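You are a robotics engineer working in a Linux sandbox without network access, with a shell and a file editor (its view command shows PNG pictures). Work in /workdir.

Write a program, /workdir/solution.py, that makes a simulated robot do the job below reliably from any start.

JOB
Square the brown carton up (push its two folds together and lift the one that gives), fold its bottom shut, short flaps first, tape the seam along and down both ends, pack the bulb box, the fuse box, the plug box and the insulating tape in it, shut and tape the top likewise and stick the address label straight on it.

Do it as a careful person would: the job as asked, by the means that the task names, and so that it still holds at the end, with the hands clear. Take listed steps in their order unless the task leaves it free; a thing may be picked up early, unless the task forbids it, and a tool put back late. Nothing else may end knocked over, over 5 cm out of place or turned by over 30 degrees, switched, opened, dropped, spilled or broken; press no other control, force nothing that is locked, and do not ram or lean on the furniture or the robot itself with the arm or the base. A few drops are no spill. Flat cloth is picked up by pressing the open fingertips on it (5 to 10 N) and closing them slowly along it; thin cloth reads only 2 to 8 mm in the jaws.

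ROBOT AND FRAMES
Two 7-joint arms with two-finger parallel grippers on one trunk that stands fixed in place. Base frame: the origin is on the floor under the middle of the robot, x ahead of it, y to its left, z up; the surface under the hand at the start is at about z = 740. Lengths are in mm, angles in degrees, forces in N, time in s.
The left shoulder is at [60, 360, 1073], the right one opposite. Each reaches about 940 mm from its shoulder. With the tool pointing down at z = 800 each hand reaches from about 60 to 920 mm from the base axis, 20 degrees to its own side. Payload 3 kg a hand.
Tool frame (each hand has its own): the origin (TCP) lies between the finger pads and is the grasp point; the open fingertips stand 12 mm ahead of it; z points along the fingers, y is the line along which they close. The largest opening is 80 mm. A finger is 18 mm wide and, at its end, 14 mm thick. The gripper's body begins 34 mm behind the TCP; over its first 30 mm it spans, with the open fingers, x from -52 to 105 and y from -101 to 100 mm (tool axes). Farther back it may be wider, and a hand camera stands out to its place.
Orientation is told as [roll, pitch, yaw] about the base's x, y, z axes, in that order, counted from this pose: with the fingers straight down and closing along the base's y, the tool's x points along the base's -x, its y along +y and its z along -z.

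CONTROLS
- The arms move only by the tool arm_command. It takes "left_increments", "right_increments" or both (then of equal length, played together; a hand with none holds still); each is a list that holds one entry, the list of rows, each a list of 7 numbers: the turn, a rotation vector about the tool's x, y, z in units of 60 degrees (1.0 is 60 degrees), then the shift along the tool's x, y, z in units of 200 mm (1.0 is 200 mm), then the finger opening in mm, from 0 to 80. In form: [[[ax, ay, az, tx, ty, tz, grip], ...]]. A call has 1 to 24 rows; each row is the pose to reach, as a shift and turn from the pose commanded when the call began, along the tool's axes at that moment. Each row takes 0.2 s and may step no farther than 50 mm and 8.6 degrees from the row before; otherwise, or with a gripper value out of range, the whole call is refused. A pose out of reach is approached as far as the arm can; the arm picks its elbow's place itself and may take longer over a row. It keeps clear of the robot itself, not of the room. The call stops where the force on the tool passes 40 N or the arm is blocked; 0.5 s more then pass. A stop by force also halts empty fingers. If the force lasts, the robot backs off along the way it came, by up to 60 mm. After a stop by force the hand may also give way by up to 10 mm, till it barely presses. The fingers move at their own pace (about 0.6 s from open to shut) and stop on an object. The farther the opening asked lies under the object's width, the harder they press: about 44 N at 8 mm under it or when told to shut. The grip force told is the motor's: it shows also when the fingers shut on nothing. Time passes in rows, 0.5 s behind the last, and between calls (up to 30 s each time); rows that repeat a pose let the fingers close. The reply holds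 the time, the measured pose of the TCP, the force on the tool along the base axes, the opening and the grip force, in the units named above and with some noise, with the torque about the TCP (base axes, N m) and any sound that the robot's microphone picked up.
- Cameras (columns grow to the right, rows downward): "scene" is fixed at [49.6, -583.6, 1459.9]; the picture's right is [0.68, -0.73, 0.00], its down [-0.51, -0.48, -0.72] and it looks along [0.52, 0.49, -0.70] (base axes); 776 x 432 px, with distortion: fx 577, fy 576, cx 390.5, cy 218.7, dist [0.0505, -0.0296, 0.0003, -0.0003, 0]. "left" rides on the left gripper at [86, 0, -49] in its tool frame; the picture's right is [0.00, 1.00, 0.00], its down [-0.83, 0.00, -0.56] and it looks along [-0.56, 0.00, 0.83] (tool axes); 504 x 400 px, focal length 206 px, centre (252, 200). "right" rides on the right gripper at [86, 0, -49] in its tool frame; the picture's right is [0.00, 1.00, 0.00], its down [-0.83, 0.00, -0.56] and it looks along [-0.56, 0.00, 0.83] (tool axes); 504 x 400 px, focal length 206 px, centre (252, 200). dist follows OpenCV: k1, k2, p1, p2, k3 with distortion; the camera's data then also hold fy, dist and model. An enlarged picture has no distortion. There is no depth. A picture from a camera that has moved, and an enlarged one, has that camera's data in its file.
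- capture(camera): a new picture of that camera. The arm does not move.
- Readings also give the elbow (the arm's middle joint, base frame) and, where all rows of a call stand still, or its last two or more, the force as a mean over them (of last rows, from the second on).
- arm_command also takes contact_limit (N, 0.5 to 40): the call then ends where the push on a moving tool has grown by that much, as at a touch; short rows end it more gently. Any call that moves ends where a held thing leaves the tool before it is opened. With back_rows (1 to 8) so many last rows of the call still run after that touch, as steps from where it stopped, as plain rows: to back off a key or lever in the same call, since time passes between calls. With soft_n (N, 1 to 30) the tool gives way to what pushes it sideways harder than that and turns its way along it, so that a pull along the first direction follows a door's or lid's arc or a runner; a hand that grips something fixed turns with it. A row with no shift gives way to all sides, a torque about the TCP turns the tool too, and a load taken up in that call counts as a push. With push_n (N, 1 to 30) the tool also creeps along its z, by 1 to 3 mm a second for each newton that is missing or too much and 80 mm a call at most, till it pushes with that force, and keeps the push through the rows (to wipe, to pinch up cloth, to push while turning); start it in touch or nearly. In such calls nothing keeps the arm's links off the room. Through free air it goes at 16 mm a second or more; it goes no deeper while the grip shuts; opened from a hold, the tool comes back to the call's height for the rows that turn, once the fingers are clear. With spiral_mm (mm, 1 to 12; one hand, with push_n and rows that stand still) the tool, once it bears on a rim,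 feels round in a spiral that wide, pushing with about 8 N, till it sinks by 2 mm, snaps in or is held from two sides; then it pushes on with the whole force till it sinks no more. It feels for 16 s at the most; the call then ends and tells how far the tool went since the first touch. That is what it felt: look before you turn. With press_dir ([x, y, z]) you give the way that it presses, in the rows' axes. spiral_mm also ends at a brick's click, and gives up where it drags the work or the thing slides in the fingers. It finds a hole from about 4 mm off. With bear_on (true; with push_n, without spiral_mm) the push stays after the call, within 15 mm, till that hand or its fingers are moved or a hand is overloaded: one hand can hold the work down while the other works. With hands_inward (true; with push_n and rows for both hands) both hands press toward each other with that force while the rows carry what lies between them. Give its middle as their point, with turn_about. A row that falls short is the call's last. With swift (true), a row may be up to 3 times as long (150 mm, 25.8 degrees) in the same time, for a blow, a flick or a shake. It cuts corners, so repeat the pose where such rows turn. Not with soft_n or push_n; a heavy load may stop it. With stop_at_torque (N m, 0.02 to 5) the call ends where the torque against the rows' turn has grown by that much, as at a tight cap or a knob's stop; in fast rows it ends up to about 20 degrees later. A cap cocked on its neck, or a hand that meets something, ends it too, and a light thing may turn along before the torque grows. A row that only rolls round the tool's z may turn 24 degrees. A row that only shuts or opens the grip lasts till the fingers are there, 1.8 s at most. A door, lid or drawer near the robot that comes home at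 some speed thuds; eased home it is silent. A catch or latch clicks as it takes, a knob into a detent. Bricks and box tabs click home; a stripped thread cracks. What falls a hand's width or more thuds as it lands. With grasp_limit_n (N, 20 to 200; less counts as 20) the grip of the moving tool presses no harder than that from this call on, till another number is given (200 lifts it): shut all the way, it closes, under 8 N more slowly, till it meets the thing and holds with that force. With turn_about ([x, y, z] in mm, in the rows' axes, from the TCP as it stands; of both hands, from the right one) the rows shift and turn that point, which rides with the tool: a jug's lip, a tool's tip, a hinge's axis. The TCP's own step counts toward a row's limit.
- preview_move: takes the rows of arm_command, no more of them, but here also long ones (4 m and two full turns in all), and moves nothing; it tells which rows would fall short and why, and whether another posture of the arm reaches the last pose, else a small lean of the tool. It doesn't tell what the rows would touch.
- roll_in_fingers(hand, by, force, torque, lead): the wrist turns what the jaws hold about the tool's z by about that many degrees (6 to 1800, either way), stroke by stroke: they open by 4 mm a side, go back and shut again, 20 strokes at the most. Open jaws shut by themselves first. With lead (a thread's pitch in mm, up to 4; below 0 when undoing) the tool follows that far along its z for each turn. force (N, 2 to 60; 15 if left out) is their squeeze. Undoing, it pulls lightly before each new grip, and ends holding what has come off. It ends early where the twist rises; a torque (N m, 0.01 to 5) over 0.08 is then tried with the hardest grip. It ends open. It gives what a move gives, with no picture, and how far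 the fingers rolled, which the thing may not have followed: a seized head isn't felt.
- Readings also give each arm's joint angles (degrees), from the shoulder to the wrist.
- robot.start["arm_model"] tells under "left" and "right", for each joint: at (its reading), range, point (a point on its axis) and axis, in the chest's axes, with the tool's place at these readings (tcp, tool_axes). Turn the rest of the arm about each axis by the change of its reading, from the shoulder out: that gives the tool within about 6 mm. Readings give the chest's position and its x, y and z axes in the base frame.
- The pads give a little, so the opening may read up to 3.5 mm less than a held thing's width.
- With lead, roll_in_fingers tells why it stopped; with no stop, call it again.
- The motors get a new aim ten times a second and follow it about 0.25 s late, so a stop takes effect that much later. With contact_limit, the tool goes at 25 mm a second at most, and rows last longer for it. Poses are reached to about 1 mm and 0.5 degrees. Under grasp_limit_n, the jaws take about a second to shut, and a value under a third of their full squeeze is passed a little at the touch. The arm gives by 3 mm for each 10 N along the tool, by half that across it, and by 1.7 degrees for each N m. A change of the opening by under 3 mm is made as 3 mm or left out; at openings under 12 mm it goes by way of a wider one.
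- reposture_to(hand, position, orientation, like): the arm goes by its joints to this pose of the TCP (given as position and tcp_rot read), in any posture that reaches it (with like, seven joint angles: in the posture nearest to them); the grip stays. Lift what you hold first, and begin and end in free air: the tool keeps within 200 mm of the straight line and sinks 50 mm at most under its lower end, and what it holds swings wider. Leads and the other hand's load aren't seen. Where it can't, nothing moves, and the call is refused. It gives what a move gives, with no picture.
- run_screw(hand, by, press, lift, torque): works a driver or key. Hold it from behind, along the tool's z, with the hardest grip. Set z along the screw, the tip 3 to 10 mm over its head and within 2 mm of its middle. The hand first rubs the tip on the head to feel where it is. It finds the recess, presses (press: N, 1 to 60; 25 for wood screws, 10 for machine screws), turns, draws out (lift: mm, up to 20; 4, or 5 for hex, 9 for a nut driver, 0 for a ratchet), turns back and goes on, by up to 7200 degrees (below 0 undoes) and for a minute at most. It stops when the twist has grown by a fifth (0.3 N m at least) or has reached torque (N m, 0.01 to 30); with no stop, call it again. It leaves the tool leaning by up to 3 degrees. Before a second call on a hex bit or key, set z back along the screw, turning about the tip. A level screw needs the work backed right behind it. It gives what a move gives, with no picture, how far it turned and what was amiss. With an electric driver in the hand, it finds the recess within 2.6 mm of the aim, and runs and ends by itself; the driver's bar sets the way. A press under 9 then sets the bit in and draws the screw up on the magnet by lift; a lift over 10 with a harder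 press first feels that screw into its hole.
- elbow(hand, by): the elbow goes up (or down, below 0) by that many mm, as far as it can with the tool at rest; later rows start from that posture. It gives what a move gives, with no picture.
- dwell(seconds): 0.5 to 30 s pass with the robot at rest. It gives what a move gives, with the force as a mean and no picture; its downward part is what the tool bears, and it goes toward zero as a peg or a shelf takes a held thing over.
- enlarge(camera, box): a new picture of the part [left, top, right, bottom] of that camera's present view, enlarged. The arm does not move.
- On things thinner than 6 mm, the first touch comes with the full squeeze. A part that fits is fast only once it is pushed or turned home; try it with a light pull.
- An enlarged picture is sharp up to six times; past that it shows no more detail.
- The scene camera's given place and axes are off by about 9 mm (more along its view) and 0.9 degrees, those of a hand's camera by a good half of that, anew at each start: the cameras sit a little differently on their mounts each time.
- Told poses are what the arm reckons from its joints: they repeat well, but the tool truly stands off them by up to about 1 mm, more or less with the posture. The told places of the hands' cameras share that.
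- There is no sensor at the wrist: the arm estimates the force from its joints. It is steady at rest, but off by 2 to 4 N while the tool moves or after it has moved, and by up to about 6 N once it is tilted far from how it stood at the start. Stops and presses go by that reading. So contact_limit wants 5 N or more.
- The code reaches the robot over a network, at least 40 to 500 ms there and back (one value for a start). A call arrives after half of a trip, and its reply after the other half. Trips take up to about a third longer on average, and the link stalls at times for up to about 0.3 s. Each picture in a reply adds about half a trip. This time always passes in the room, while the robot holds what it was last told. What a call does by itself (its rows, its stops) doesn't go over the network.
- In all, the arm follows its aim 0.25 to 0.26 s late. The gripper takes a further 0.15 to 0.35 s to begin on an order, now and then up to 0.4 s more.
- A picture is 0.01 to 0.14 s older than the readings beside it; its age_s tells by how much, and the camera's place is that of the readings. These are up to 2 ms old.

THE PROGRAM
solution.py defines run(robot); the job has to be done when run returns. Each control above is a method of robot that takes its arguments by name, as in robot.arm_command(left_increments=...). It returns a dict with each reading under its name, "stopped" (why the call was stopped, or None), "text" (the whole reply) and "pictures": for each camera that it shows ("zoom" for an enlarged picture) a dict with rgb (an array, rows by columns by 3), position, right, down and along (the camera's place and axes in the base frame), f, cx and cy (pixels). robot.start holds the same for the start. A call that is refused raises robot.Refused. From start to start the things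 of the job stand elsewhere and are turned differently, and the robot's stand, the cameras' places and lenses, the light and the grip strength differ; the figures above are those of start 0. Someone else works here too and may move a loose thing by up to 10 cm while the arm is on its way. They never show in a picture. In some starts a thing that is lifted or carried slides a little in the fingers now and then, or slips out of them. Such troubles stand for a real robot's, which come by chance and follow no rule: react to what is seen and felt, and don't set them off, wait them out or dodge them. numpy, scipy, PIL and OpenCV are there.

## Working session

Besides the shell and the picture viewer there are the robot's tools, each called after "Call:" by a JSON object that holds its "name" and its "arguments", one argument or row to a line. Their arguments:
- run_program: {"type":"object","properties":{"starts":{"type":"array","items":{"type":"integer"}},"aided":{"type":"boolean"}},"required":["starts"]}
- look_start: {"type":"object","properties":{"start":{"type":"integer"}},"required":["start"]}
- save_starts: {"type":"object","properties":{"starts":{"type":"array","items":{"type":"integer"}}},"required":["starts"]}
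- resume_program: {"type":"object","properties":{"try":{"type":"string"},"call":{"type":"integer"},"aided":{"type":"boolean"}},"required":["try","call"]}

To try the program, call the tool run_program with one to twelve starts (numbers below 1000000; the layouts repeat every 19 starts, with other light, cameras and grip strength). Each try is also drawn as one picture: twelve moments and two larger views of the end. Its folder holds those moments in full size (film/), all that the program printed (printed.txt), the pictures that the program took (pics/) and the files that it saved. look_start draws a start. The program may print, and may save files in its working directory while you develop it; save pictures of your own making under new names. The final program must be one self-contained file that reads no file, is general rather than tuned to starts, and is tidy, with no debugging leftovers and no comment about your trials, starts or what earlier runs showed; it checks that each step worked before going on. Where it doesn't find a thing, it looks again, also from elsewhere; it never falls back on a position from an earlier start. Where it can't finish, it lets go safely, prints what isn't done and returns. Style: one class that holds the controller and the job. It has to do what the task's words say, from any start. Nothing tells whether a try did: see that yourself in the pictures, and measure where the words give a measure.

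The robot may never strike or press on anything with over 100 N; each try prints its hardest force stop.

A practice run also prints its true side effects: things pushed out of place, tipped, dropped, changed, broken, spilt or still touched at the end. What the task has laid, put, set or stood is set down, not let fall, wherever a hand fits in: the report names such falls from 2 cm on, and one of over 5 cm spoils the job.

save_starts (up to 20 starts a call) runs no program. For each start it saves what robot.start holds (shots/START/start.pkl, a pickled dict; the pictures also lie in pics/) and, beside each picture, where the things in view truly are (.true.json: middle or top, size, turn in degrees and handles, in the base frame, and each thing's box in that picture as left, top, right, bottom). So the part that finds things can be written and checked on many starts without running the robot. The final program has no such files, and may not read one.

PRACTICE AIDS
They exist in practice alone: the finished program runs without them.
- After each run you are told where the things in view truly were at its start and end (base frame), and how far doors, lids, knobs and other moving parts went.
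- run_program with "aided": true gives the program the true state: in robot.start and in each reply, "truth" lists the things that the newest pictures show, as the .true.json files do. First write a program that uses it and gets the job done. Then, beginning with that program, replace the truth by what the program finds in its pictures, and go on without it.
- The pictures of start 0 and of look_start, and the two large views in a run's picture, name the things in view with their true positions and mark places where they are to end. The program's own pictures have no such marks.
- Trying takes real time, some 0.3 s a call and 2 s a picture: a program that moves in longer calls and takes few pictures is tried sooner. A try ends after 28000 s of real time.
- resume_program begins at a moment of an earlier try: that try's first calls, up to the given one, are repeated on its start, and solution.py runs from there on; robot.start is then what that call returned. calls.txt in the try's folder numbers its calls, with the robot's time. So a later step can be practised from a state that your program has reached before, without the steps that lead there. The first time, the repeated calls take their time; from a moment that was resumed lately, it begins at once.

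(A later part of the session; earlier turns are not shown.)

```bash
        points = np.array([outline @ yawed(place[2]).T for place in places]) + places[:, None] * (1, 1, 0)
        costs = (penalty(gaps(points + (TABLE + 12) * UP, self.obstacles('carton')).min(1), 25, 4)
                 + penalty(places[:, 0] - self.desk - depth, 15, -15) + NO_GO * (np.abs(places[:, 2]) > 50)
                 + 0.01 * np.linalg.norm(places[:, :2] - here[:2], axis=1) + 0.02 * np.abs(places[:, 2]))
        for rating in [lambda some, legs=legs: self.rate(legs, some)[0] for legs in works] + [extra] * bool(extra):
            fit = np.flatnonzero(costs < min(NO_GO, costs.min() + 40))
            if len(fit):
                costs[np.setdiff1d(np.arange(len(costs)), fit)] += NO_GO
                costs[fit] += rating(places[fit])
        self.cost = costs.min()
        if costs.min() >= NO_GO:
            raise RuntimeError('no room on the desk')
        return places[costs.argmin()]

    @staticmethod
    def circle(radius):
        return np.array([radius * heading(turn) for turn in range(0, 360, 15)] + [ORIGIN])

    @staticmethod
    def rectangle(ahead, aside):
        shares = np.linspace(-1, 1, 11)
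        return np.array([(ahead * a, aside * b, 0) for a in shares for b in shares])

    # ------------------------------------------------------------------ squaring

    @staticmethod
    def fold_pose(hand, opened, lift, lean, force, slide):
        """The fingers' sides on one fold of the lying carton.  Its walls are opened by an angle, its long
        lower wall is lifted by another, and the corner that it stands on has slid so far to the right."""
        corner = vec(0, -35 - slide, TABLE + 3.2)
        folds = {'left': corner + 2 * HALF_LENGTH * vec(0, cos(lift), sin(lift)),
                 'right': corner + 2 * HALF_WIDTH * vec(0, -cos(opened - lift), sin(opened - lift))}
        axes = leaning(hand, lean[hand == 'right']) @ yawed(90 * SIDE[hand])
        squeeze = SIDE[hand] * unit(folds['right'] - folds['left']) * force / 2.75
        spot = vec(-8.7 - 3.3 * min(1, 1.3 * sin(min(opened, 90))), 0, 9.5 if hand == 'left' else 5)
        return touching(folds[hand] + squeeze, axes, spot, 40)

    def squaring(self):
        """Push the two folds together and lift the one that gives, past square, for the card springs back."""
        def over(hand, height):
            return shifted(self.fold_pose(hand, 2, 0, (0, 0), -16, 0), height * UP)

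        def away(hand, aside, height):
            return shifted(self.fold_pose(hand, 90, 2, (40, 0), -8, 120), vec(0, SIDE[hand] * aside, height + 22 * (hand == 'left')))

        def arc(rows, step):
            return both(self.fold_pose, rows, step=step, turn=4)

        return [both(over, [(140,), (0,)], step=25), both(self.fold_pose, [(2, 0, (0, 0), 31, 0)], step=3),
                arc([(4, 0, (0, 0), 31, 0), (7, 0, (0, 0), 28, 0), (10, 0, (0, 0), 22, 0), (15, 1, (0, 0), 14, 0),
                     (20, 2, (0, 0), 8, 0)], 4),
                arc([(30, 5, (3, 0), 5, 10), (50, 12, (10, 0), 2, 40), (70, 22, (18, 0), 2, 70),
                     (90, 32, (26, 0), 1, 100), (110, 38, (35, 0), 1, 120), (120, 40, (40, 0), 1, 120),
                     (133, 47, (47, 7), 1, 120)], 8) | {'wait': 20},
                arc([(120, 40, (40, 0), 1, 120), (100, 28, (40, 0), 0, 120), (90, 20, (40, 0), 0, 120)], 8) | {'wait': 15},
                arc([(88, 13, (40, 0), -3, 120)], 5),
                both(away, [(0, 0), (25, 0)], step=5), both(away, [(50, 200)])]

    def dragging(self, start, end):
        """Slide the flat carton under the fingertips of both hands."""
        flipped = abs(wrap(start[2])) > 100
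        start, end = (place - (0, 0, 180 * np.sign(start[2]) * flipped) for place in (start, end))

        def press(hand, place, height):
            top = TABLE + (9 if (hand == 'left') != flipped else 12.4)
            return touching(vec(place[0], place[1], top + height) + yawed(place[2]) @ LEFT * 130 * SIDE[hand],
                            yawed(place[2] - 90 * SIDE[hand]) @ FINGERS_DOWN, vec(0, 0, 12), 40)

        return [both(press, [(start, 130), (start, 15)]), both(press, [(start, -3.5)], step=4, hold=1),
                both(press, [(start + share * (end - start), -3.5) for share in np.linspace(0, 1, 7)], step=12, turn=4),
                both(press, [(end, 15)], step=6), both(press, [(end, 130)])]

    def square_up(self):
        outline = self.rectangle(128, 215)
        standing = at_place(self.standing_up(ORIGIN, ORIGIN), (0, -45, 0))
        for _ in range(6):
            here = self.places['carton'] + (0, 0, 90)
            here[2] = wrap(here[2])
            if abs(here[2]) < 45 and sum(self.rate(legs, [here])[0][0] for legs in (self.squaring(), standing)) < 15:
                break
            goal = self.station([self.squaring(), standing], outline, 105, (-10, 0, 10, 20))
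            if np.abs(goal - here).max() < 8:
                break
            ways = [here + (goal - here) * vec(x, y, min(turn, 80 / max(abs(goal[2] - here[2]), 1)))
                    for x, y, turn in ((1, 1, 1), (1, 1, 0), (0, 1, 0), (1, 0, 0), (0.5, 0.5, 0))]
            end = next((way for way in ways if np.abs(way - here).max() > 5 and self.free_to_slide(here, way)), None)
            if end is None:
                raise RuntimeError('no room to slide the flat carton')
            self.perform(self.dragging(here, end))
            self.see_carton(place=end - (0, 0, 90))
        self.perform(at_place(self.squaring(), here))
        self.see_carton('lying', here + yawed(here[2]) @ vec(0, -45, 0) - (0, 0, 90), 0)
        if abs(self.skew) > 12:
            raise RuntimeError('the carton did not stay square')

    def free_to_slide(self, start, end):
        outline = self.rectangle(126, 187)
        rooms = [gaps(outline @ yawed(place[2]).T + vec(place[0], place[1], TABLE + 6), self.obstacles('carton')).min()
                 for place in np.linspace(start, end, 12)]
        return min(rooms) > min(rooms[0] - 1, 8)

    # ------------------------------------------------------------------ turning the carton

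    @staticmethod
    def pad_pose(hand, place, level, half, lean, tilt, offset):
        """The edge of the outer finger's pad on a side wall; the offset from the middle tilts with the hand."""
        turn = yawed(place[2]) @ about(LEFT, tilt)
        point = vec(place[0], place[1], level) + turn @ (offset + SIDE[hand] * half * LEFT)
        return touching(point, turn @ leaning(hand, lean), vec(0, SIDE[hand] * 40, 12), 80)

    def standing_up(self, start, end):
        """Take the lying carton by its end walls and stand it on its far flaps."""
        low, high = MIDDLE_LEVEL['lying'], MIDDLE_LEVEL['inverted']
        grip = HALF_LENGTH - 0.5

        def pads(hand, place, level, half, tilt):
            return self.pad_pose(hand, place, level, half, 40, tilt, about(LEFT, 15) @ UP * 47)

        swing = [(start + share * (end - start), TABLE + (low - TABLE) * cos(90 * share)
                  + (high - TABLE) * sin(90 * share) + (22 if share < 1 else 10), grip, 90 * share - 15)
                 for share in np.linspace(0, 1, 10)]
        return [both(pads, [(start, low + 100, 130, -15), (start, low, 130, -15)]),
                both(pads, [(start, low, grip, -15)], step=4, hold=2), both(pads, swing, step=20, turn=5),
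                both(pads, [(end, high, grip, 75)], step=4, hold=1), both(pads, [(end, high, 126, 75)], step=5),
                both(pads, [(end, high + 150, 135, 75), (end, high + 170, 145, 55)])]

    def stand_up(self):
        start = self.frame_of(True)
        end = self.station([self.short_folding('inverted'), self.standing_up(ORIGIN, ORIGIN)[2:]], self.circle(140),
                           85, (-10, 0, 10, 20))
        self.perform(self.standing_up(start, end))
        self.see_carton('inverted', end - (0, 0, 90), 0, (0, 0, 0, 0))

    def tipping(self, start, end, second):
        """Take the carton by its long walls and tip it a quarter turn toward the robot."""
        before, after = (MIDDLE_LEVEL[stance] for stance in (('inverted', 'on end'), ('on end', 'upright'))[second])
        contact, grip, lift, rise = (((0, 0, 34), 73.5, 10, 0), ((25, 0, 95.5), 70, 15, 45))[second]

        def pads(hand, place, level, half, tilt):
            return self.pad_pose(hand, place, level, half, 55, tilt, about(LEFT, -55) @ contact)

        ahead = heading(end[2])
        swing = [(start + share * (end + 25 * second * ahead - start), TABLE + (before - TABLE) * cos(90 * share)
                  + (after - TABLE) * sin(90 * share) + lift + rise * share + 3.5 * second * share, grip, 55 - 90 * share)
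                 for share in np.linspace(0, 1, 13)]
        return [both(pads, [(start, before + 90, 105, 55), (start, before, 97, 55)]),
                both(pads, [(start, before, grip, 55)], step=4, hold=2), both(pads, swing, step=20, turn=5),
                both(pads, [(end + 5 * second * ahead, after + 10 + 18 * second, grip, -35),
                            (end, after + 3.5 * second, grip, -35)], step=5, hold=1),
                both(pads, [(end, after + 3.5 * second, 94, -35)], step=5),
                both(pads, [(end - 25 * ahead, after + 35, 115, -35), (end + 20 * ahead, after + 130 + 60 * second, 145, -5)])]

    def turn_over(self):
        """Two quarter turns bring the taped bottom down."""
        start = self.frame_of(False)
        end = self.station([self.tipping(ORIGIN, ORIGIN, 0)[2:], self.tipping(ORIGIN, ORIGIN, 1)[:3]],
                           self.rectangle(150, 85), 70, (-10, 0, 10, 20))
        self.perform(self.tipping(start, end, 0))
        self.see_carton('on end', end + (0, 0, 180), 0, (0, 0, 0, 0))
        start = self.frame_of(False)
        end = self.station([self.tipping(ORIGIN, ORIGIN, 1)[2:], self.spreading()], self.circle(140), 110,
                           (-10, 0, 10, 20), self.packing_costs)
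        self.perform(self.tipping(start, end, 1))
        self.see_carton('upright', end, 0, (0, 0, 0, 0))

    def carrying(self, hand, side, flip, end):
        """Pinch one upright long flap and carry the carton along the desk to a place."""
        start = self.places['carton']
        spot = vec(0, side * (HALF_WIDTH + CARD / 2 - 55 * sin(self.flaps[1 + side])),
                   MIDDLE_LEVEL[self.stance] + LONG_WALL + 55)

        def pinch(share, height, opening):
            place = start + share * (end - start)
            return (vec(place[0], place[1], height) + yawed(place[2]) @ spot,
                    yawed(place[2] + flip) @ FINGERS_DOWN, opening)

        return [{hand: [pinch(0, 80, 40), pinch(0, 0, 40)], 'step': 20}, {hand: [pinch(0, 0, 0)], 'hold': 4},
                {hand: [pinch(share, 2, 0) for share in np.linspace(0, 1, 11)] + [pinch(1, 0, 0)], 'step': 12, 'turn': 4},
                {hand: [pinch(1, 0, 40)], 'hold': 3}, {hand: [pinch(1, 80, 40)], 'step': 25}]

    def carry_to(self, frame, across):
        """Turns the carton and sets it at a station, with its length along the way ahead or across it."""
        yaw = self.places['carton'][2]
        turn = wrap(frame[2] + 90 * across - yaw, 180)
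        ends = [vec(*frame[:2], yaw + change) for change in (turn, turn - 180 * np.sign(turn))]
        plans = [(self.carrying(hand, side, flip, end), end)
                 for hand, side, flip, end in itertools.product(HANDS, (-1, 1), (0, 180), ends) if abs(end[2] - yaw) < 135]
        legs, end = min(plans, key=lambda plan: self.rate(plan[0], [ORIGIN], 30)[0][0] + 0.02 * abs(plan[1][2] - yaw))
        self.perform(legs)
        self.see_carton(place=end)

    # ------------------------------------------------------------------ flaps

    @staticmethod
    def flap_pose(hand, stance, long, angle, radius, lean, gap=0, hook=False):
        """The inner fingertip on the flap at the hand's side: on its outside, or hooked behind it."""
        k = SIDE[hand]
        hinge = vec(0, k * ((HALF_WIDTH if long else HALF_LENGTH) + CARD / 2),
                    MIDDLE_LEVEL[stance] + (LONG_WALL if long else SHORT_WALL))
        tip, outside = vec(0, -k * sin(angle), cos(angle)), vec(0, k * cos(angle), sin(angle))
        edge = 52 if angle + lean < 90 and not hook else 40
        return touching(hinge + radius * tip + outside * (CARD / 2 + gap) * (-1 if hook else 1),
                        leaning(hand, lean), vec(0, -k * edge, 12), 80)

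    def short_folding(self, stance):
        """Both short flaps, pressed well past level and held there, so that they spring back to level."""
        def tips(hand, *row):
            return self.flap_pose(hand, stance, False, *row)

        return [both(tips, [(0, 140, 30, 25), (0, 50, 30, 18)], step=25),
                both(tips, [(angle, 50, 30 - angle / 6) for angle in range(0, 91, 10)], step=8),
                both(tips, [(angle, 48 - (angle - 90) * 0.15, 15) for angle in range(100, 151, 10)], step=12, wait=15),
                both(tips, [(angle, 45, 15) for angle in range(140, 64, -15)], step=12),
                both(tips, [(50, 50, 20), (10, 150, 30)], step=25)]

    def long_folding(self, stance):
        def tips(hand, *row):
            return self.flap_pose(hand, stance, True, *row)

        return [both(tips, [(0, 150, 42, 25), (0, 52, 42, 18)]),
                both(tips, [(angle, 52 - angle / 9, 42) for angle in range(0, 91, 10)], step=8, wait=12),
                both(tips, [(75, 45, 42), (60, 48, 42), (45, 50, 42, 5), (20, 150, 42, 20)], step=15)]

    def spreading(self):
        """Bend the long flaps outward, to make room for the hand."""
        def hooks(hand, *row):
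            return self.flap_pose(hand, 'upright', True, *row, hook=True)

        return [both(hooks, [(0, 150, 22, 12), (0, 56, 22, 12)], step=25),
                both(hooks, [(-angle, 56, 22 - angle / 8) for angle in range(10, 91, 10)], step=8, wait=12),
                both(hooks, [(-60, 56, 11), (-35, 56, 11, 5), (-15, 150, 11)], step=15)]

    def raising(self):
        """Bring the long flaps back upright."""
        def tips(hand, *row):
            return self.flap_pose(hand, 'upright', True, *row)

        return [both(tips, [(-35, 170, 35, 20), (-50, 100, 35, 20), (-50, 62, 35, 14)], step=20),
                both(tips, [(angle, 60, 35) for angle in (-40, -30, -20, -10, 0, 10, 17)], step=8, hold=10),
                both(tips, [(-10, 60, 35, 5), (-15, 150, 35, 10)], step=15)]

    def fold_shut(self):
        """Short flaps first, then the long ones, at the place where the seam will be taped."""
        if self.stance == 'upright':
            self.carry_to(self.station([self.short_folding('upright')], self.circle(140), 85, (-10, 0, 10, 20)), True)
        for _ in range(3):
            self.perform(at_place(self.short_folding(self.stance), self.frame_of(True)))
            self.see_carton(flaps=(self.flaps[0], 90, self.flaps[2], 90))
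            if min(self.flaps[1::2]) > 83:
                break
        else:
            raise RuntimeError('the short flaps do not stay down')
        self.loads['right'] = GUN_SPHERES
        taping = lambda places: self.rate(self.taping(), places)[0]
        later = self.tipping(ORIGIN, ORIGIN, 0)[:2] if self.stance == 'inverted' else self.label_laying('left', 1)

        def rest(places):
            self.loads['right'] = GUN_SPHERES[:0]
            return self.rate(self.long_folding(self.stance), places)[0] + self.rate(later, places, 30)[0]

        self.carry_to(self.station([self.taping()], self.circle(140), 112, (-10, 0, 10, 20, 30), rest), False)
        self.perform(at_place(self.long_folding(self.stance), self.frame_of(False)))
        self.see_carton(flaps=(51, 90, 51, 90))
        if min(self.flaps[::2]) < 35:
            raise RuntimeError('the long flaps do not fold')

    # ------------------------------------------------------------------ taping

    def taping(self):
        """One stroke of the gun: up the far end, along the seam and down the near end, then away till the
        tape parts.  The left hand holds the flaps down, first ahead of the roller and then behind it."""
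        top = MIDDLE_LEVEL[self.stance] + LONG_WALL + CARD / 2

        def gun(x, z, tilt):
            along, aside = vec(-sin(tilt), 0, -cos(tilt)), vec(cos(tilt), 0, -sin(tilt))
            return touching(vec(x, 0, top + z), axes_from(np.cross(-along, aside), aside), ROLLER, 0)

        def pressed(x, z, normal, tilt, force):
            roller = vec(x, 0, z) + ROLLER_RADIUS * normal
            shaft = gun(0, 0, tilt)[1] @ unit(ROLLER)
            give = force * (0.4 * (normal @ shaft) * shaft + 2.0 * (normal - (normal @ shaft) * shaft))
            return gun(*(roller - give)[::2], tilt)

        def holder(x, z, azimuth):
            axes = yawed(azimuth) @ about(LEFT, 28) @ yawed(180) @ FINGERS_DOWN
            return touching(vec(x, 0, top + z), axes, vec(9, 0, 12), 80)

        end = HALF_LENGTH + CARD
        return [
            {'left': [holder(-50, 100, 126)], 'right': [gun(140, 110, 8)]},
            {'left': [holder(-50, -1.5, 126)], 'step': 8, 'hold': 2},
            {'right': [gun(140, 40, 8), gun(137, -52, 8)], 'step': 15},
            {'right': [pressed(end, -52, AHEAD, 8, 8)], 'step': 3, 'hold': 3},
            {'right': [pressed(end, -8, AHEAD, 8, 8)], 'step': 5, 'hold': 2},
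            {'right': [gun(112, 14, 8)], 'step': 3, 'hold': 2},
            {'right': [gun(95, 13, -11)], 'step': 12, 'turn': 4, 'hold': 2},
            {'right': [pressed(93, 0, UP, -11, 10)], 'step': 2, 'hold': 2},
            {'right': [pressed(55, 0, UP, -11, 10)], 'step': 6, 'hold': 2},
            {'left': [holder(-50, 20, 126)], 'step': 5, 'hold': 2},
            {'left': [shifted(holder(0, 60, 100), 150 * LEFT)]},
            {'right': [pressed(0, 0, UP, -20, 10), pressed(-50, 0, UP, -35, 7), pressed(-100, 0, UP, -50, 7)],
             'step': 10, 'turn': 3, 'hold': 2},
            {'left': [holder(60, 50, 80)]},
            {'left': [holder(60, -3, 80)], 'step': 6, 'hold': 2},
            {'right': [gun(-110, 7, -50), gun(-128, 7, -50), gun(-144, 7, -50)], 'step': 4, 'hold': 2},
            {'right': [gun(-140, -8, -50), gun(-125, -12, -50), gun(-115, -12, -50)], 'step': 4, 'hold': 2},
            {'right': [gun(-115, -56, -50)], 'step': 5, 'hold': 2},
            {'right': [gun(-150, -55, -50), gun(-180, -55, -40), gun(-205, -55, -25), gun(-230, -55, -12),
                       gun(-255, -55, 0)], 'step': 10, 'turn': 3, 'hold': 1},
            {'right': [gun(-250, 100, 0)], 'step': 25},
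            {'left': [holder(60, 130, 80)], 'step': 15}]

    @staticmethod
    def at_gun(place, height, opening):
        return vec(place[0], place[1], TABLE + 29 + height), yawed(place[2]) @ FINGERS_DOWN, opening

    def tape(self):
        home = self.places['tape gun']
        at = lambda height, opening: self.at_gun(self.places['tape gun'], height, opening)
        self.stage_without('tape gun', [{'right': [at(150, 60), at(0, 60), at(200, 0)]}])
        self.play([{'right': [at(150, 60)]}])
        self.find_near('right', 'tape gun')
        self.play([{'right': [at(150, 60), at(50, 60)]}, {'right': [at(0, 60)], 'step': 12},
                   {'right': [at(0, 0)], 'hold': 5, 'options': {'grasp_limit_n': 200}},
                   {'right': [at(260, 0)], 'step': 25}])
        del self.things['tape gun']
        self.loads['right'] = GUN_SPHERES
        self.perform(at_place(self.taping(), self.frame_of(False)))
        self.expect(flaps=(90, 90, 90, 90))
        at = lambda height, opening: self.at_gun(home, height, opening)
        self.stage([{'right': [at(260, 0), at(100, 0)]}])
        self.play([{'right': [at(30, 0)]}, {'right': [at(0, 0)], 'step': 5, 'hold': 2}, {'right': [at(0, 60)], 'hold': 3},
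                   {'right': [at(150, 60)], 'step': 25}])
        self.loads['right'] = GUN_SPHERES[:0]
        self.note('tape gun', home)
        self.find_near('right', 'tape gun')
        self.see_carton()

    def stage_without(self, name, legs):
        costs, postures = self.rate(legs, [ORIGIN], 150, True, (name, 'carton'))
        if costs[0] >= NO_GO:
            raise RuntimeError('no posture of the arms fits')
        self.stage(legs, postures[0])

    # ------------------------------------------------------------------ packing

    def packing_costs(self, places):
        """How well the goods can be brought to a carton at each of the places."""
        puts = {hand: np.min([self.rate([{hand: [(vec(0, 10 * k, z), yawed(-90 * k) @ FINGERS_DOWN @ about(LEFT, 18), 60)
                                                  for z in (990, 800)]}], places)[0] for k in (-1, 1)], 0)
                for hand in HANDS}
        costs = 0
        for name in GOODS:
            x, y, _ = self.places[name]
            spots = [(x, y, yaw) for yaw in range(0, 360, 45)]
            picks = {hand: np.sort(self.rate([{hand: [(UP * z, FINGERS_DOWN, 60) for z in (980, 790)]}], spots,
                                             but=list(self.things))[0])[2] for hand in HANDS}
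            costs += np.minimum(np.min([picks[hand] + puts[hand] for hand in HANDS], 0), 30) / 2
            costs += penalty(np.linalg.norm(places[:, :2] - (x, y), axis=1), 260, 120) / 2
        return costs

    def transfers(self, name):
        """Ways to take one of the goods and set it in the carton: (cost, hand, grasp, release)."""
        size = GOODS[name][0]
        aside, level, longest = SLOTS[name]
        frame = self.frame_of(False)
        walls = [(c - 15 * a[:, 1], a, h + (0, 15, 0), None, 4) for index, (c, a, h, _, _) in
                 enumerate(placed(self.shape_of('carton'), self.places['carton'])) if index in (0, 1, 6, 7)]
        around = self.obstacles(name, 'carton') + [solid((0, 0, TABLE - 48), (2000, 2000, 50))]
        around += placed(self.shape_of('carton'), self.places['carton'])
        ways = []
        for turn in range(0, 360, 30 if name == 'insulating tape' else 90):
            length, width = size[:2] if turn % 180 == 0 else size[1::-1]
            if width > 70 or length > longest:
                continue
            opening = min(80, width + 20)
            points = hand_points(opening)
            reach = 0 if name == 'insulating tape' else length / 2 - 12

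            def poses(place, yaw, base, pitch, offset):
                return (vec(place[0], place[1], base + size[2] - 4) - offset * heading(yaw),
                        yawed(yaw) @ FINGERS_DOWN @ about(LEFT, pitch), opening)

            def room(pose, solids):
                return gaps(pose[0] + points @ pose[1].T + UP * vec(0, 25, 50, 80)[:, None, None], solids).min()

            holds = list(itertools.product((5, 10, 15, 20, 25), np.unique(np.linspace(-reach, reach, 5))))
            grasps = [poses(self.places[name], self.places[name][2] + turn, TABLE, *hold) for hold in holds]
            taking = penalty(np.array([room(pose, around) for pose in grasps]), 12, 2)
            for k in (-1, 1):
                releases = [poses(frame + aside * heading(frame[2] + 90), frame[2] - 90 * k, level, *hold) for hold in holds]
                costs = (taking + penalty(np.array([room(pose, walls) for pose in releases]), 12, 2)
                         + [0.02 * pitch + 0.03 * abs(offset) for pitch, offset in holds])
                best = costs.argmin()
                if costs[best] < NO_GO:
                    for hand in HANDS:
                        ways.append((costs[best] + sum(self.rate([{hand: [self.over(pose), pose]}], [ORIGIN], 24,
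                                                                 but=list(GOODS) + ['carton', 'label'])[0][0]
                                                       for pose in (grasps[best], releases[best])),
                                     hand, grasps[best], releases[best]))
        return sorted(ways, key=lambda way: way[0])

    @staticmethod
    def over(pose):
        return shifted(pose, UP * (990 - pose[0][2]))

    def pack(self):
        self.perform(at_place(self.spreading(), self.frame_of(False)))
        self.see_carton(flaps=(-51, 0, -51, 0))
        for name in GOODS:
            ways = self.transfers(name)
            self.cost = ways[0][0] if ways else None
            if not ways or ways[0][0] >= NO_GO:
                raise RuntimeError('cannot take the ' + name)
            _, hand, grasp, release = ways[0]
            everything = list(GOODS) + ['carton', 'label']
            legs = [{hand: [self.over(grasp), grasp]}]
            self.stage(legs, self.rate(legs, [ORIGIN], 150, True, everything)[1][0])
            self.play([{hand: [shifted(grasp, 110 * UP)]}])
            before = self.places[name]
            self.find_near(hand, name)
            change = self.places[name] - before
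            turn = yawed(change[2])
            grasp = (self.places[name] * (1, 1, 0) + turn @ (grasp[0] - before * (1, 1, 0)), turn @ grasp[1], grasp[2])
            self.play([{hand: [shifted(grasp, 45 * UP)]}, {hand: [grasp], 'step': 10},
                       {hand: [shifted(grasp, 0, 0)], 'hold': 5, 'options': {'grasp_limit_n': 20}},
                       {hand: [shifted(self.over(grasp), 0, 0)]}])
            del self.things[name]
            self.loads[hand] = np.array([(0, 0, 10, 55)])
            legs = [{hand: [self.over(release), shifted(release, 120 * UP)]}]
            self.stage(legs, self.rate([{hand: [self.over(release), release]}], [ORIGIN], 150, True, everything)[1][0])
            self.move(step=10, hold=2, options={'contact_limit': 8}, **{hand: [shifted(release, 2 * UP, 0)]})
            self.loads[hand] = np.zeros((0, 4))
            self.play([{hand: [shifted(self.aim[hand], 0, release[2] - 6)], 'hold': 3},
                       {hand: [shifted(self.over(release), 0, release[2] - 6)], 'step': 20}])
        self.see_carton()
        self.perform(at_place(self.raising(), self.frame_of(False)))
        self.see_carton(flaps=(0, 0, 0, 0))

    # ------------------------------------------------------------------ the label

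    @staticmethod
    def label_pose(edge, flip, x, z, pitch, opening):
        """Fingers one over the other, their tips so far beyond and above the label's near edge."""
        axes = axes_from(vec(cos(pitch), 0, -sin(pitch)), flip * vec(sin(pitch), 0, cos(pitch)))
        return touching(edge + vec(x, 0, z), axes, vec(0, 0, 12), opening)

    def label_taking(self, hand, flip):
        def tips(*rows):
            return [self.label_pose(vec(-57, 0, LABEL_LEVEL), flip, x, z, 38, opening) for x, z, opening in rows]

        return [{hand: tips((-50, 110, 30), (-35, 3, 30)), 'step': 15}, {hand: tips((14, 0, 30)), 'step': 5, 'hold': 1},
                {hand: tips((19, 12, 30)), 'step': 4}, {hand: tips((19, 13, 0)), 'hold': 6},
                {hand: tips((21, 28, 0), (27, 38, 0), (29, 51, 0), (35, 62, 0)), 'step': 4},
                {hand: tips((35, 150, 0)), 'step': 8}]

    def label_laying(self, hand, flip):
        top = MIDDLE_LEVEL['upright'] + LONG_WALL + CARD / 2

        def tips(*rows):
            return [self.label_pose(vec(-57, 37, top), flip, *row) for row in rows]

        return [{hand: tips((48, 150, 38, 0), (48, 80, 38, 0)), 'step': 6, 'hold': 1},
                {hand: tips((47, 72, 38, 0), (36, 62, 38, 0), (30, 50, 40, 0), (28, 38, 42, 0), (26, 28, 46, 0),
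                            (26, 20, 50, 0)), 'step': 3, 'hold': 1},
                {hand: tips((26, 20, 50, 12)), 'hold': 3}, {hand: tips((0, 45, 50, 12)), 'step': 3},
                {hand: tips((-30, 110, 50, 12)), 'step': 10}]

    def label(self):
        frame = self.frame_of(False)
        hand, flip = min(itertools.product(HANDS, (1, -1)), key=lambda way: (
            self.rate(self.label_taking(*way), [self.places['label']], 60, but=['label'])[0][0]
            + self.rate(self.label_laying(*way), [frame], 60)[0][0]))
        self.stage_without('label', at_place(self.label_taking(hand, flip), self.places['label']))
        self.play(at_place(self.label_taking(hand, flip), self.places['label']))
        self.loads[hand] = np.array([(0, -flip * 30, 45, 55)])
        self.stage(at_place(self.label_laying(hand, flip), frame))
        self.play(at_place(self.label_laying(hand, flip), frame))
        self.loads[hand] = np.zeros((0, 4))
        self.see_carton()

    # ------------------------------------------------------------------ the job

    def steps(self):
        return [('finding the things', self.survey), ('squaring the carton', self.square_up),
                ('standing it up', self.stand_up), ('folding the bottom', self.fold_shut),
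                ('taping the bottom', self.tape), ('turning it over', self.turn_over), ('packing', self.pack),
                ('folding the top', self.fold_shut), ('taping the top', self.tape), ('labelling', self.label)]

    def run(self):
        steps = self.steps()
        for number, (_, step) in enumerate(steps):
            try:
                step()
            except (RuntimeError, self.robot.Refused) as trouble:
                print(f'Stopped: {trouble}. Not done: ' + ', '.join(name for name, _ in steps[number:]) + '.')
                return
        self.stage([], {})


def run(robot):
    Packer(robot).run()
E
python3 - <<'E'
s=open('/workdir/src/a_head.py').read()
s=s.replace("LABEL_LEVEL = TABLE + 75\n","""# Where each goes in the carton: how far left of its middle, on what level, and how long it may lie across.
SLOTS = {'bulb box': (-29, TABLE + CARD, 85), 'plug box': (45, TABLE + CARD, 54),
         'fuse box': (-24, TABLE + CARD + 40, 66), 'insulating tape': (42, TABLE + CARD + 40, 54)}
LABEL_LEVEL = TABLE + 75

# The held tape gun in the tool frame: its roller, and spheres (x, y, z, radius) that fill it.
ROLLER, ROLLER_RADIUS = np.array([-194.2, -36.5, 0.0]), 12.0
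GUN_SPHERES = np.array([(-91, 27, 0, 56), (-160, -15, 0, 28), (-188, -32, 0, 20), (40, 0, 0, 18), (85, 0, 0, 18)])
""")
s=s.replace("def penalty(",'''def hand_points(opening):
    """Points on the edges of the hand's body, its block, its camera and its fingers, in the tool frame."""
    boxes = [((-20, -104, -100), (20, 104, -34)), ((-55, -17, -80), (-31, 17, -44)), ((74, -14, -82), (111, 14, -49)),
             ((-44, -30, -200), (44, 30, -110))]
    for k in (-1, 1):
        boxes += [((-9, k * opening / 2, -8), (9, k * (opening / 2 + 13), 12)),
                  ((-10, k * opening / 2, -34), (10, k * (opening / 2 + 24), -22))]
    return np.array([point for low, high in boxes for point in itertools.product(
        *(np.linspace(a, b, int(abs(b - a) / 25) + 2) for a, b in zip(low, high)))])


def penalty(''')
open('/workdir/src/a_head.py','w').write(s)
E
cat > dry2.py <<'E'
"""kinematic dry run of the real program on true layouts: python3 dry2.py 'starts' [v]"""
import sys,time,json,pickle,traceback,os
os.environ['OMP_NUM_THREADS']=os.environ['OPENBLAS_NUM_THREADS']='1'
exec(''.join(open('src/'+f+'.py').read() for f in('a_head','b_motion','c_vision','c2_find','d_job')))
np.set_printoptions(linewidth=200,suppress=True,precision=0)
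X=json.load(open('truth19.json')); VERB='v' in sys.argv
LEAF={3:(897,-205,-90),4:(897,-200,-88),10:(947,-255,-90),13:(985,-205,-88)}
def true_places(s):
    T=X[str(s)]; t=T['brown carton']; c=vec(*t['centre'])+75*heading(t['yaw']); o={'carton':vec(c[0],c[1],t['yaw'])}
    for n in GOODS: o[n]=vec(*T[n]['centre'][:2],T[n]['yaw'])
    t=T['red tape gun']; c=vec(*t['centre'])-55*heading(t['yaw'])-18*heading(t['yaw']+90); o['tape gun']=vec(c[0],c[1],t['yaw'])
    t=T['address label']; o['label']=vec(*t['centre'][:2],t['yaw']+90)
    x,y,a=LEAF[s] if s in LEAF else (*T['carton leaflet']['centre'][:2],T['carton leaflet']['yaw'])
    c=vec(x,y,0)-96*heading(a+90); o['leaflet']=vec(c[0],c[1],a+90)
    return o,T.get('box file',{'centre':[1013]})['centre'][0]-813+267
class Fake:
    class Refused(Exception): pass
    def __init__(s,st): s.start=st; s.r=dict(st,text='',stopped=None); s.n=0; s.t=0; s.bad=[]
    def put(s,h,q,p,R):
        s.r=dict(s.r); s.r.update({h+'_joint angles':list(q),h+'_position':list(p),h+'_tcp_rot':list(Rotation.from_matrix(R@FINGERS_DOWN).as_euler('xyz',degrees=True))})
    def arm_command(s,**k):
        s.n+=1; P=s.P
        for h in HANDS:
            if h+'_increments' not in k: continue
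            rows=k[h+'_increments'][0]; p0,R0,_=P.aim[h]; q=vec(*s.r[h+'_joint angles'])[None]; lo,hi=P.chains[h]['range']; m=99; e=0; pp,RR=p0,R0
            for a in rows:
                a=vec(*a); p=p0+R0@a[3:6]*200; R=R0@Rotation.from_rotvec(np.radians(a[:3]*60)).as_matrix()
                assert np.linalg.norm(p-pp)<50 and angle_between(R,RR)<8.6; pp,RR=p,R
                for _ in range(3): q,off=P.toward(h,q,p[None],R[None])
                m=min(m,np.minimum(q-lo,hi-q).min()); e=max(e,off[0])
            s.put(h,q[0],p,R); s.r[h+'_gripper_width']=max(a[6],s.held.get(h,0)) 
            if m<2 or e>5: s.bad.append((s.n,h,round(m),round(e)))
        s.t+=len(rows)*.2+.8; return s.r
    held={}
    def reposture_to(s,hand,position,orientation,like):
        s.n+=1; s.t+=1.6; s.put(hand,like,position,Rotation.from_euler('xyz',orientation,degrees=True).as_matrix()@FINGERS_DOWN); return s.r
    def dwell(s,seconds): s.n+=1; s.t+=seconds; return s.r
class Dry(Packer):
    def look(s,*a): return None
    def find_things(s,views):
        for n,p in s.true.items(): s.note(n,p)
        return []
    def calibrate(s,*a): pass
    def desk_edge(s,v): return s.edge
    def find_near(s,*a): return 0
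    def measure_carton(s,*a): return True
    def station(s,*a):
        t=time.time(); p=Packer.station(s,*a); s.out.append(f"{p}c{s.cost:.0f}"); return p
    def transfers(s,n):
        w=Packer.transfers(s,n); s.out.append(f"{n[:4]}:{w[0][1][0]}{w[0][0]:.0f}" if w else n[:4]+':-'); return w
    def dragging(s,a,b): s.out.append(f'drag{b-a}'); return Packer.dragging(s,a,b)
    def rate(s,legs,places,tries=16,from_here=False,but=('carton',)):
        r=Packer.rate(s,legs,places,tries,from_here,but)
        if from_here and r[0][0]>15: s.out.append(f"!{sys._getframe(2).f_code.co_name}/{sys._getframe(3).f_code.co_name}{r[0][0]:.0f}")
        return r
def dry(s):
    F=Fake(pickle.load(open(f'shots/{s}/start.pkl','rb'))); P=F.P=Dry(F); P.true,P.edge=true_places(s); P.out=[]; t=time.time()
    for name,step in P.steps():
        t1=time.time(); P.out.append('|'+name[:3]+name.split()[-1][:1])
        try: step()
        except RuntimeError as e:
            P.out.append('FAIL '+str(e)+' @'+'/'.join(f.name for f in traceback.extract_tb(e.__traceback__)[1:])); break
        if VERB: P.out.append('(%.0fs)'%(time.time()-t1))
    print(s,' '.join(P.out).replace('. ',' ').replace('.]',']').replace('  ',' ').replace('  ',' '),f'calls {F.n} t{F.t:.0f} cpu{time.time()-t:.0f}',F.bad[:5],flush=True); return P
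if __name__=='__main__':
    for s in eval(sys.argv[1]): dry(s)
E
python3 dry2.py '[15]' v
```

```text
15 |fint (0s) |squc [ 380 -307 20]c14 drag[-56 -52 13] (1s) |stau [ 378 -337 20]c4 (3s) |folb [ 513 -247 20]c9 (5s) |tapb (1s) |turo [ 453 -307 20]c9 [ 511 -307 20]c12 (5s) |pacp bulb:r7 plug:- FAIL cannot take the plug box @pack calls 244 t533 cpu15 []<string>:312: UserWarning: Gimbal lock detected. Setting third angle to zero since it is not possible to uniquely determine all angles.
```

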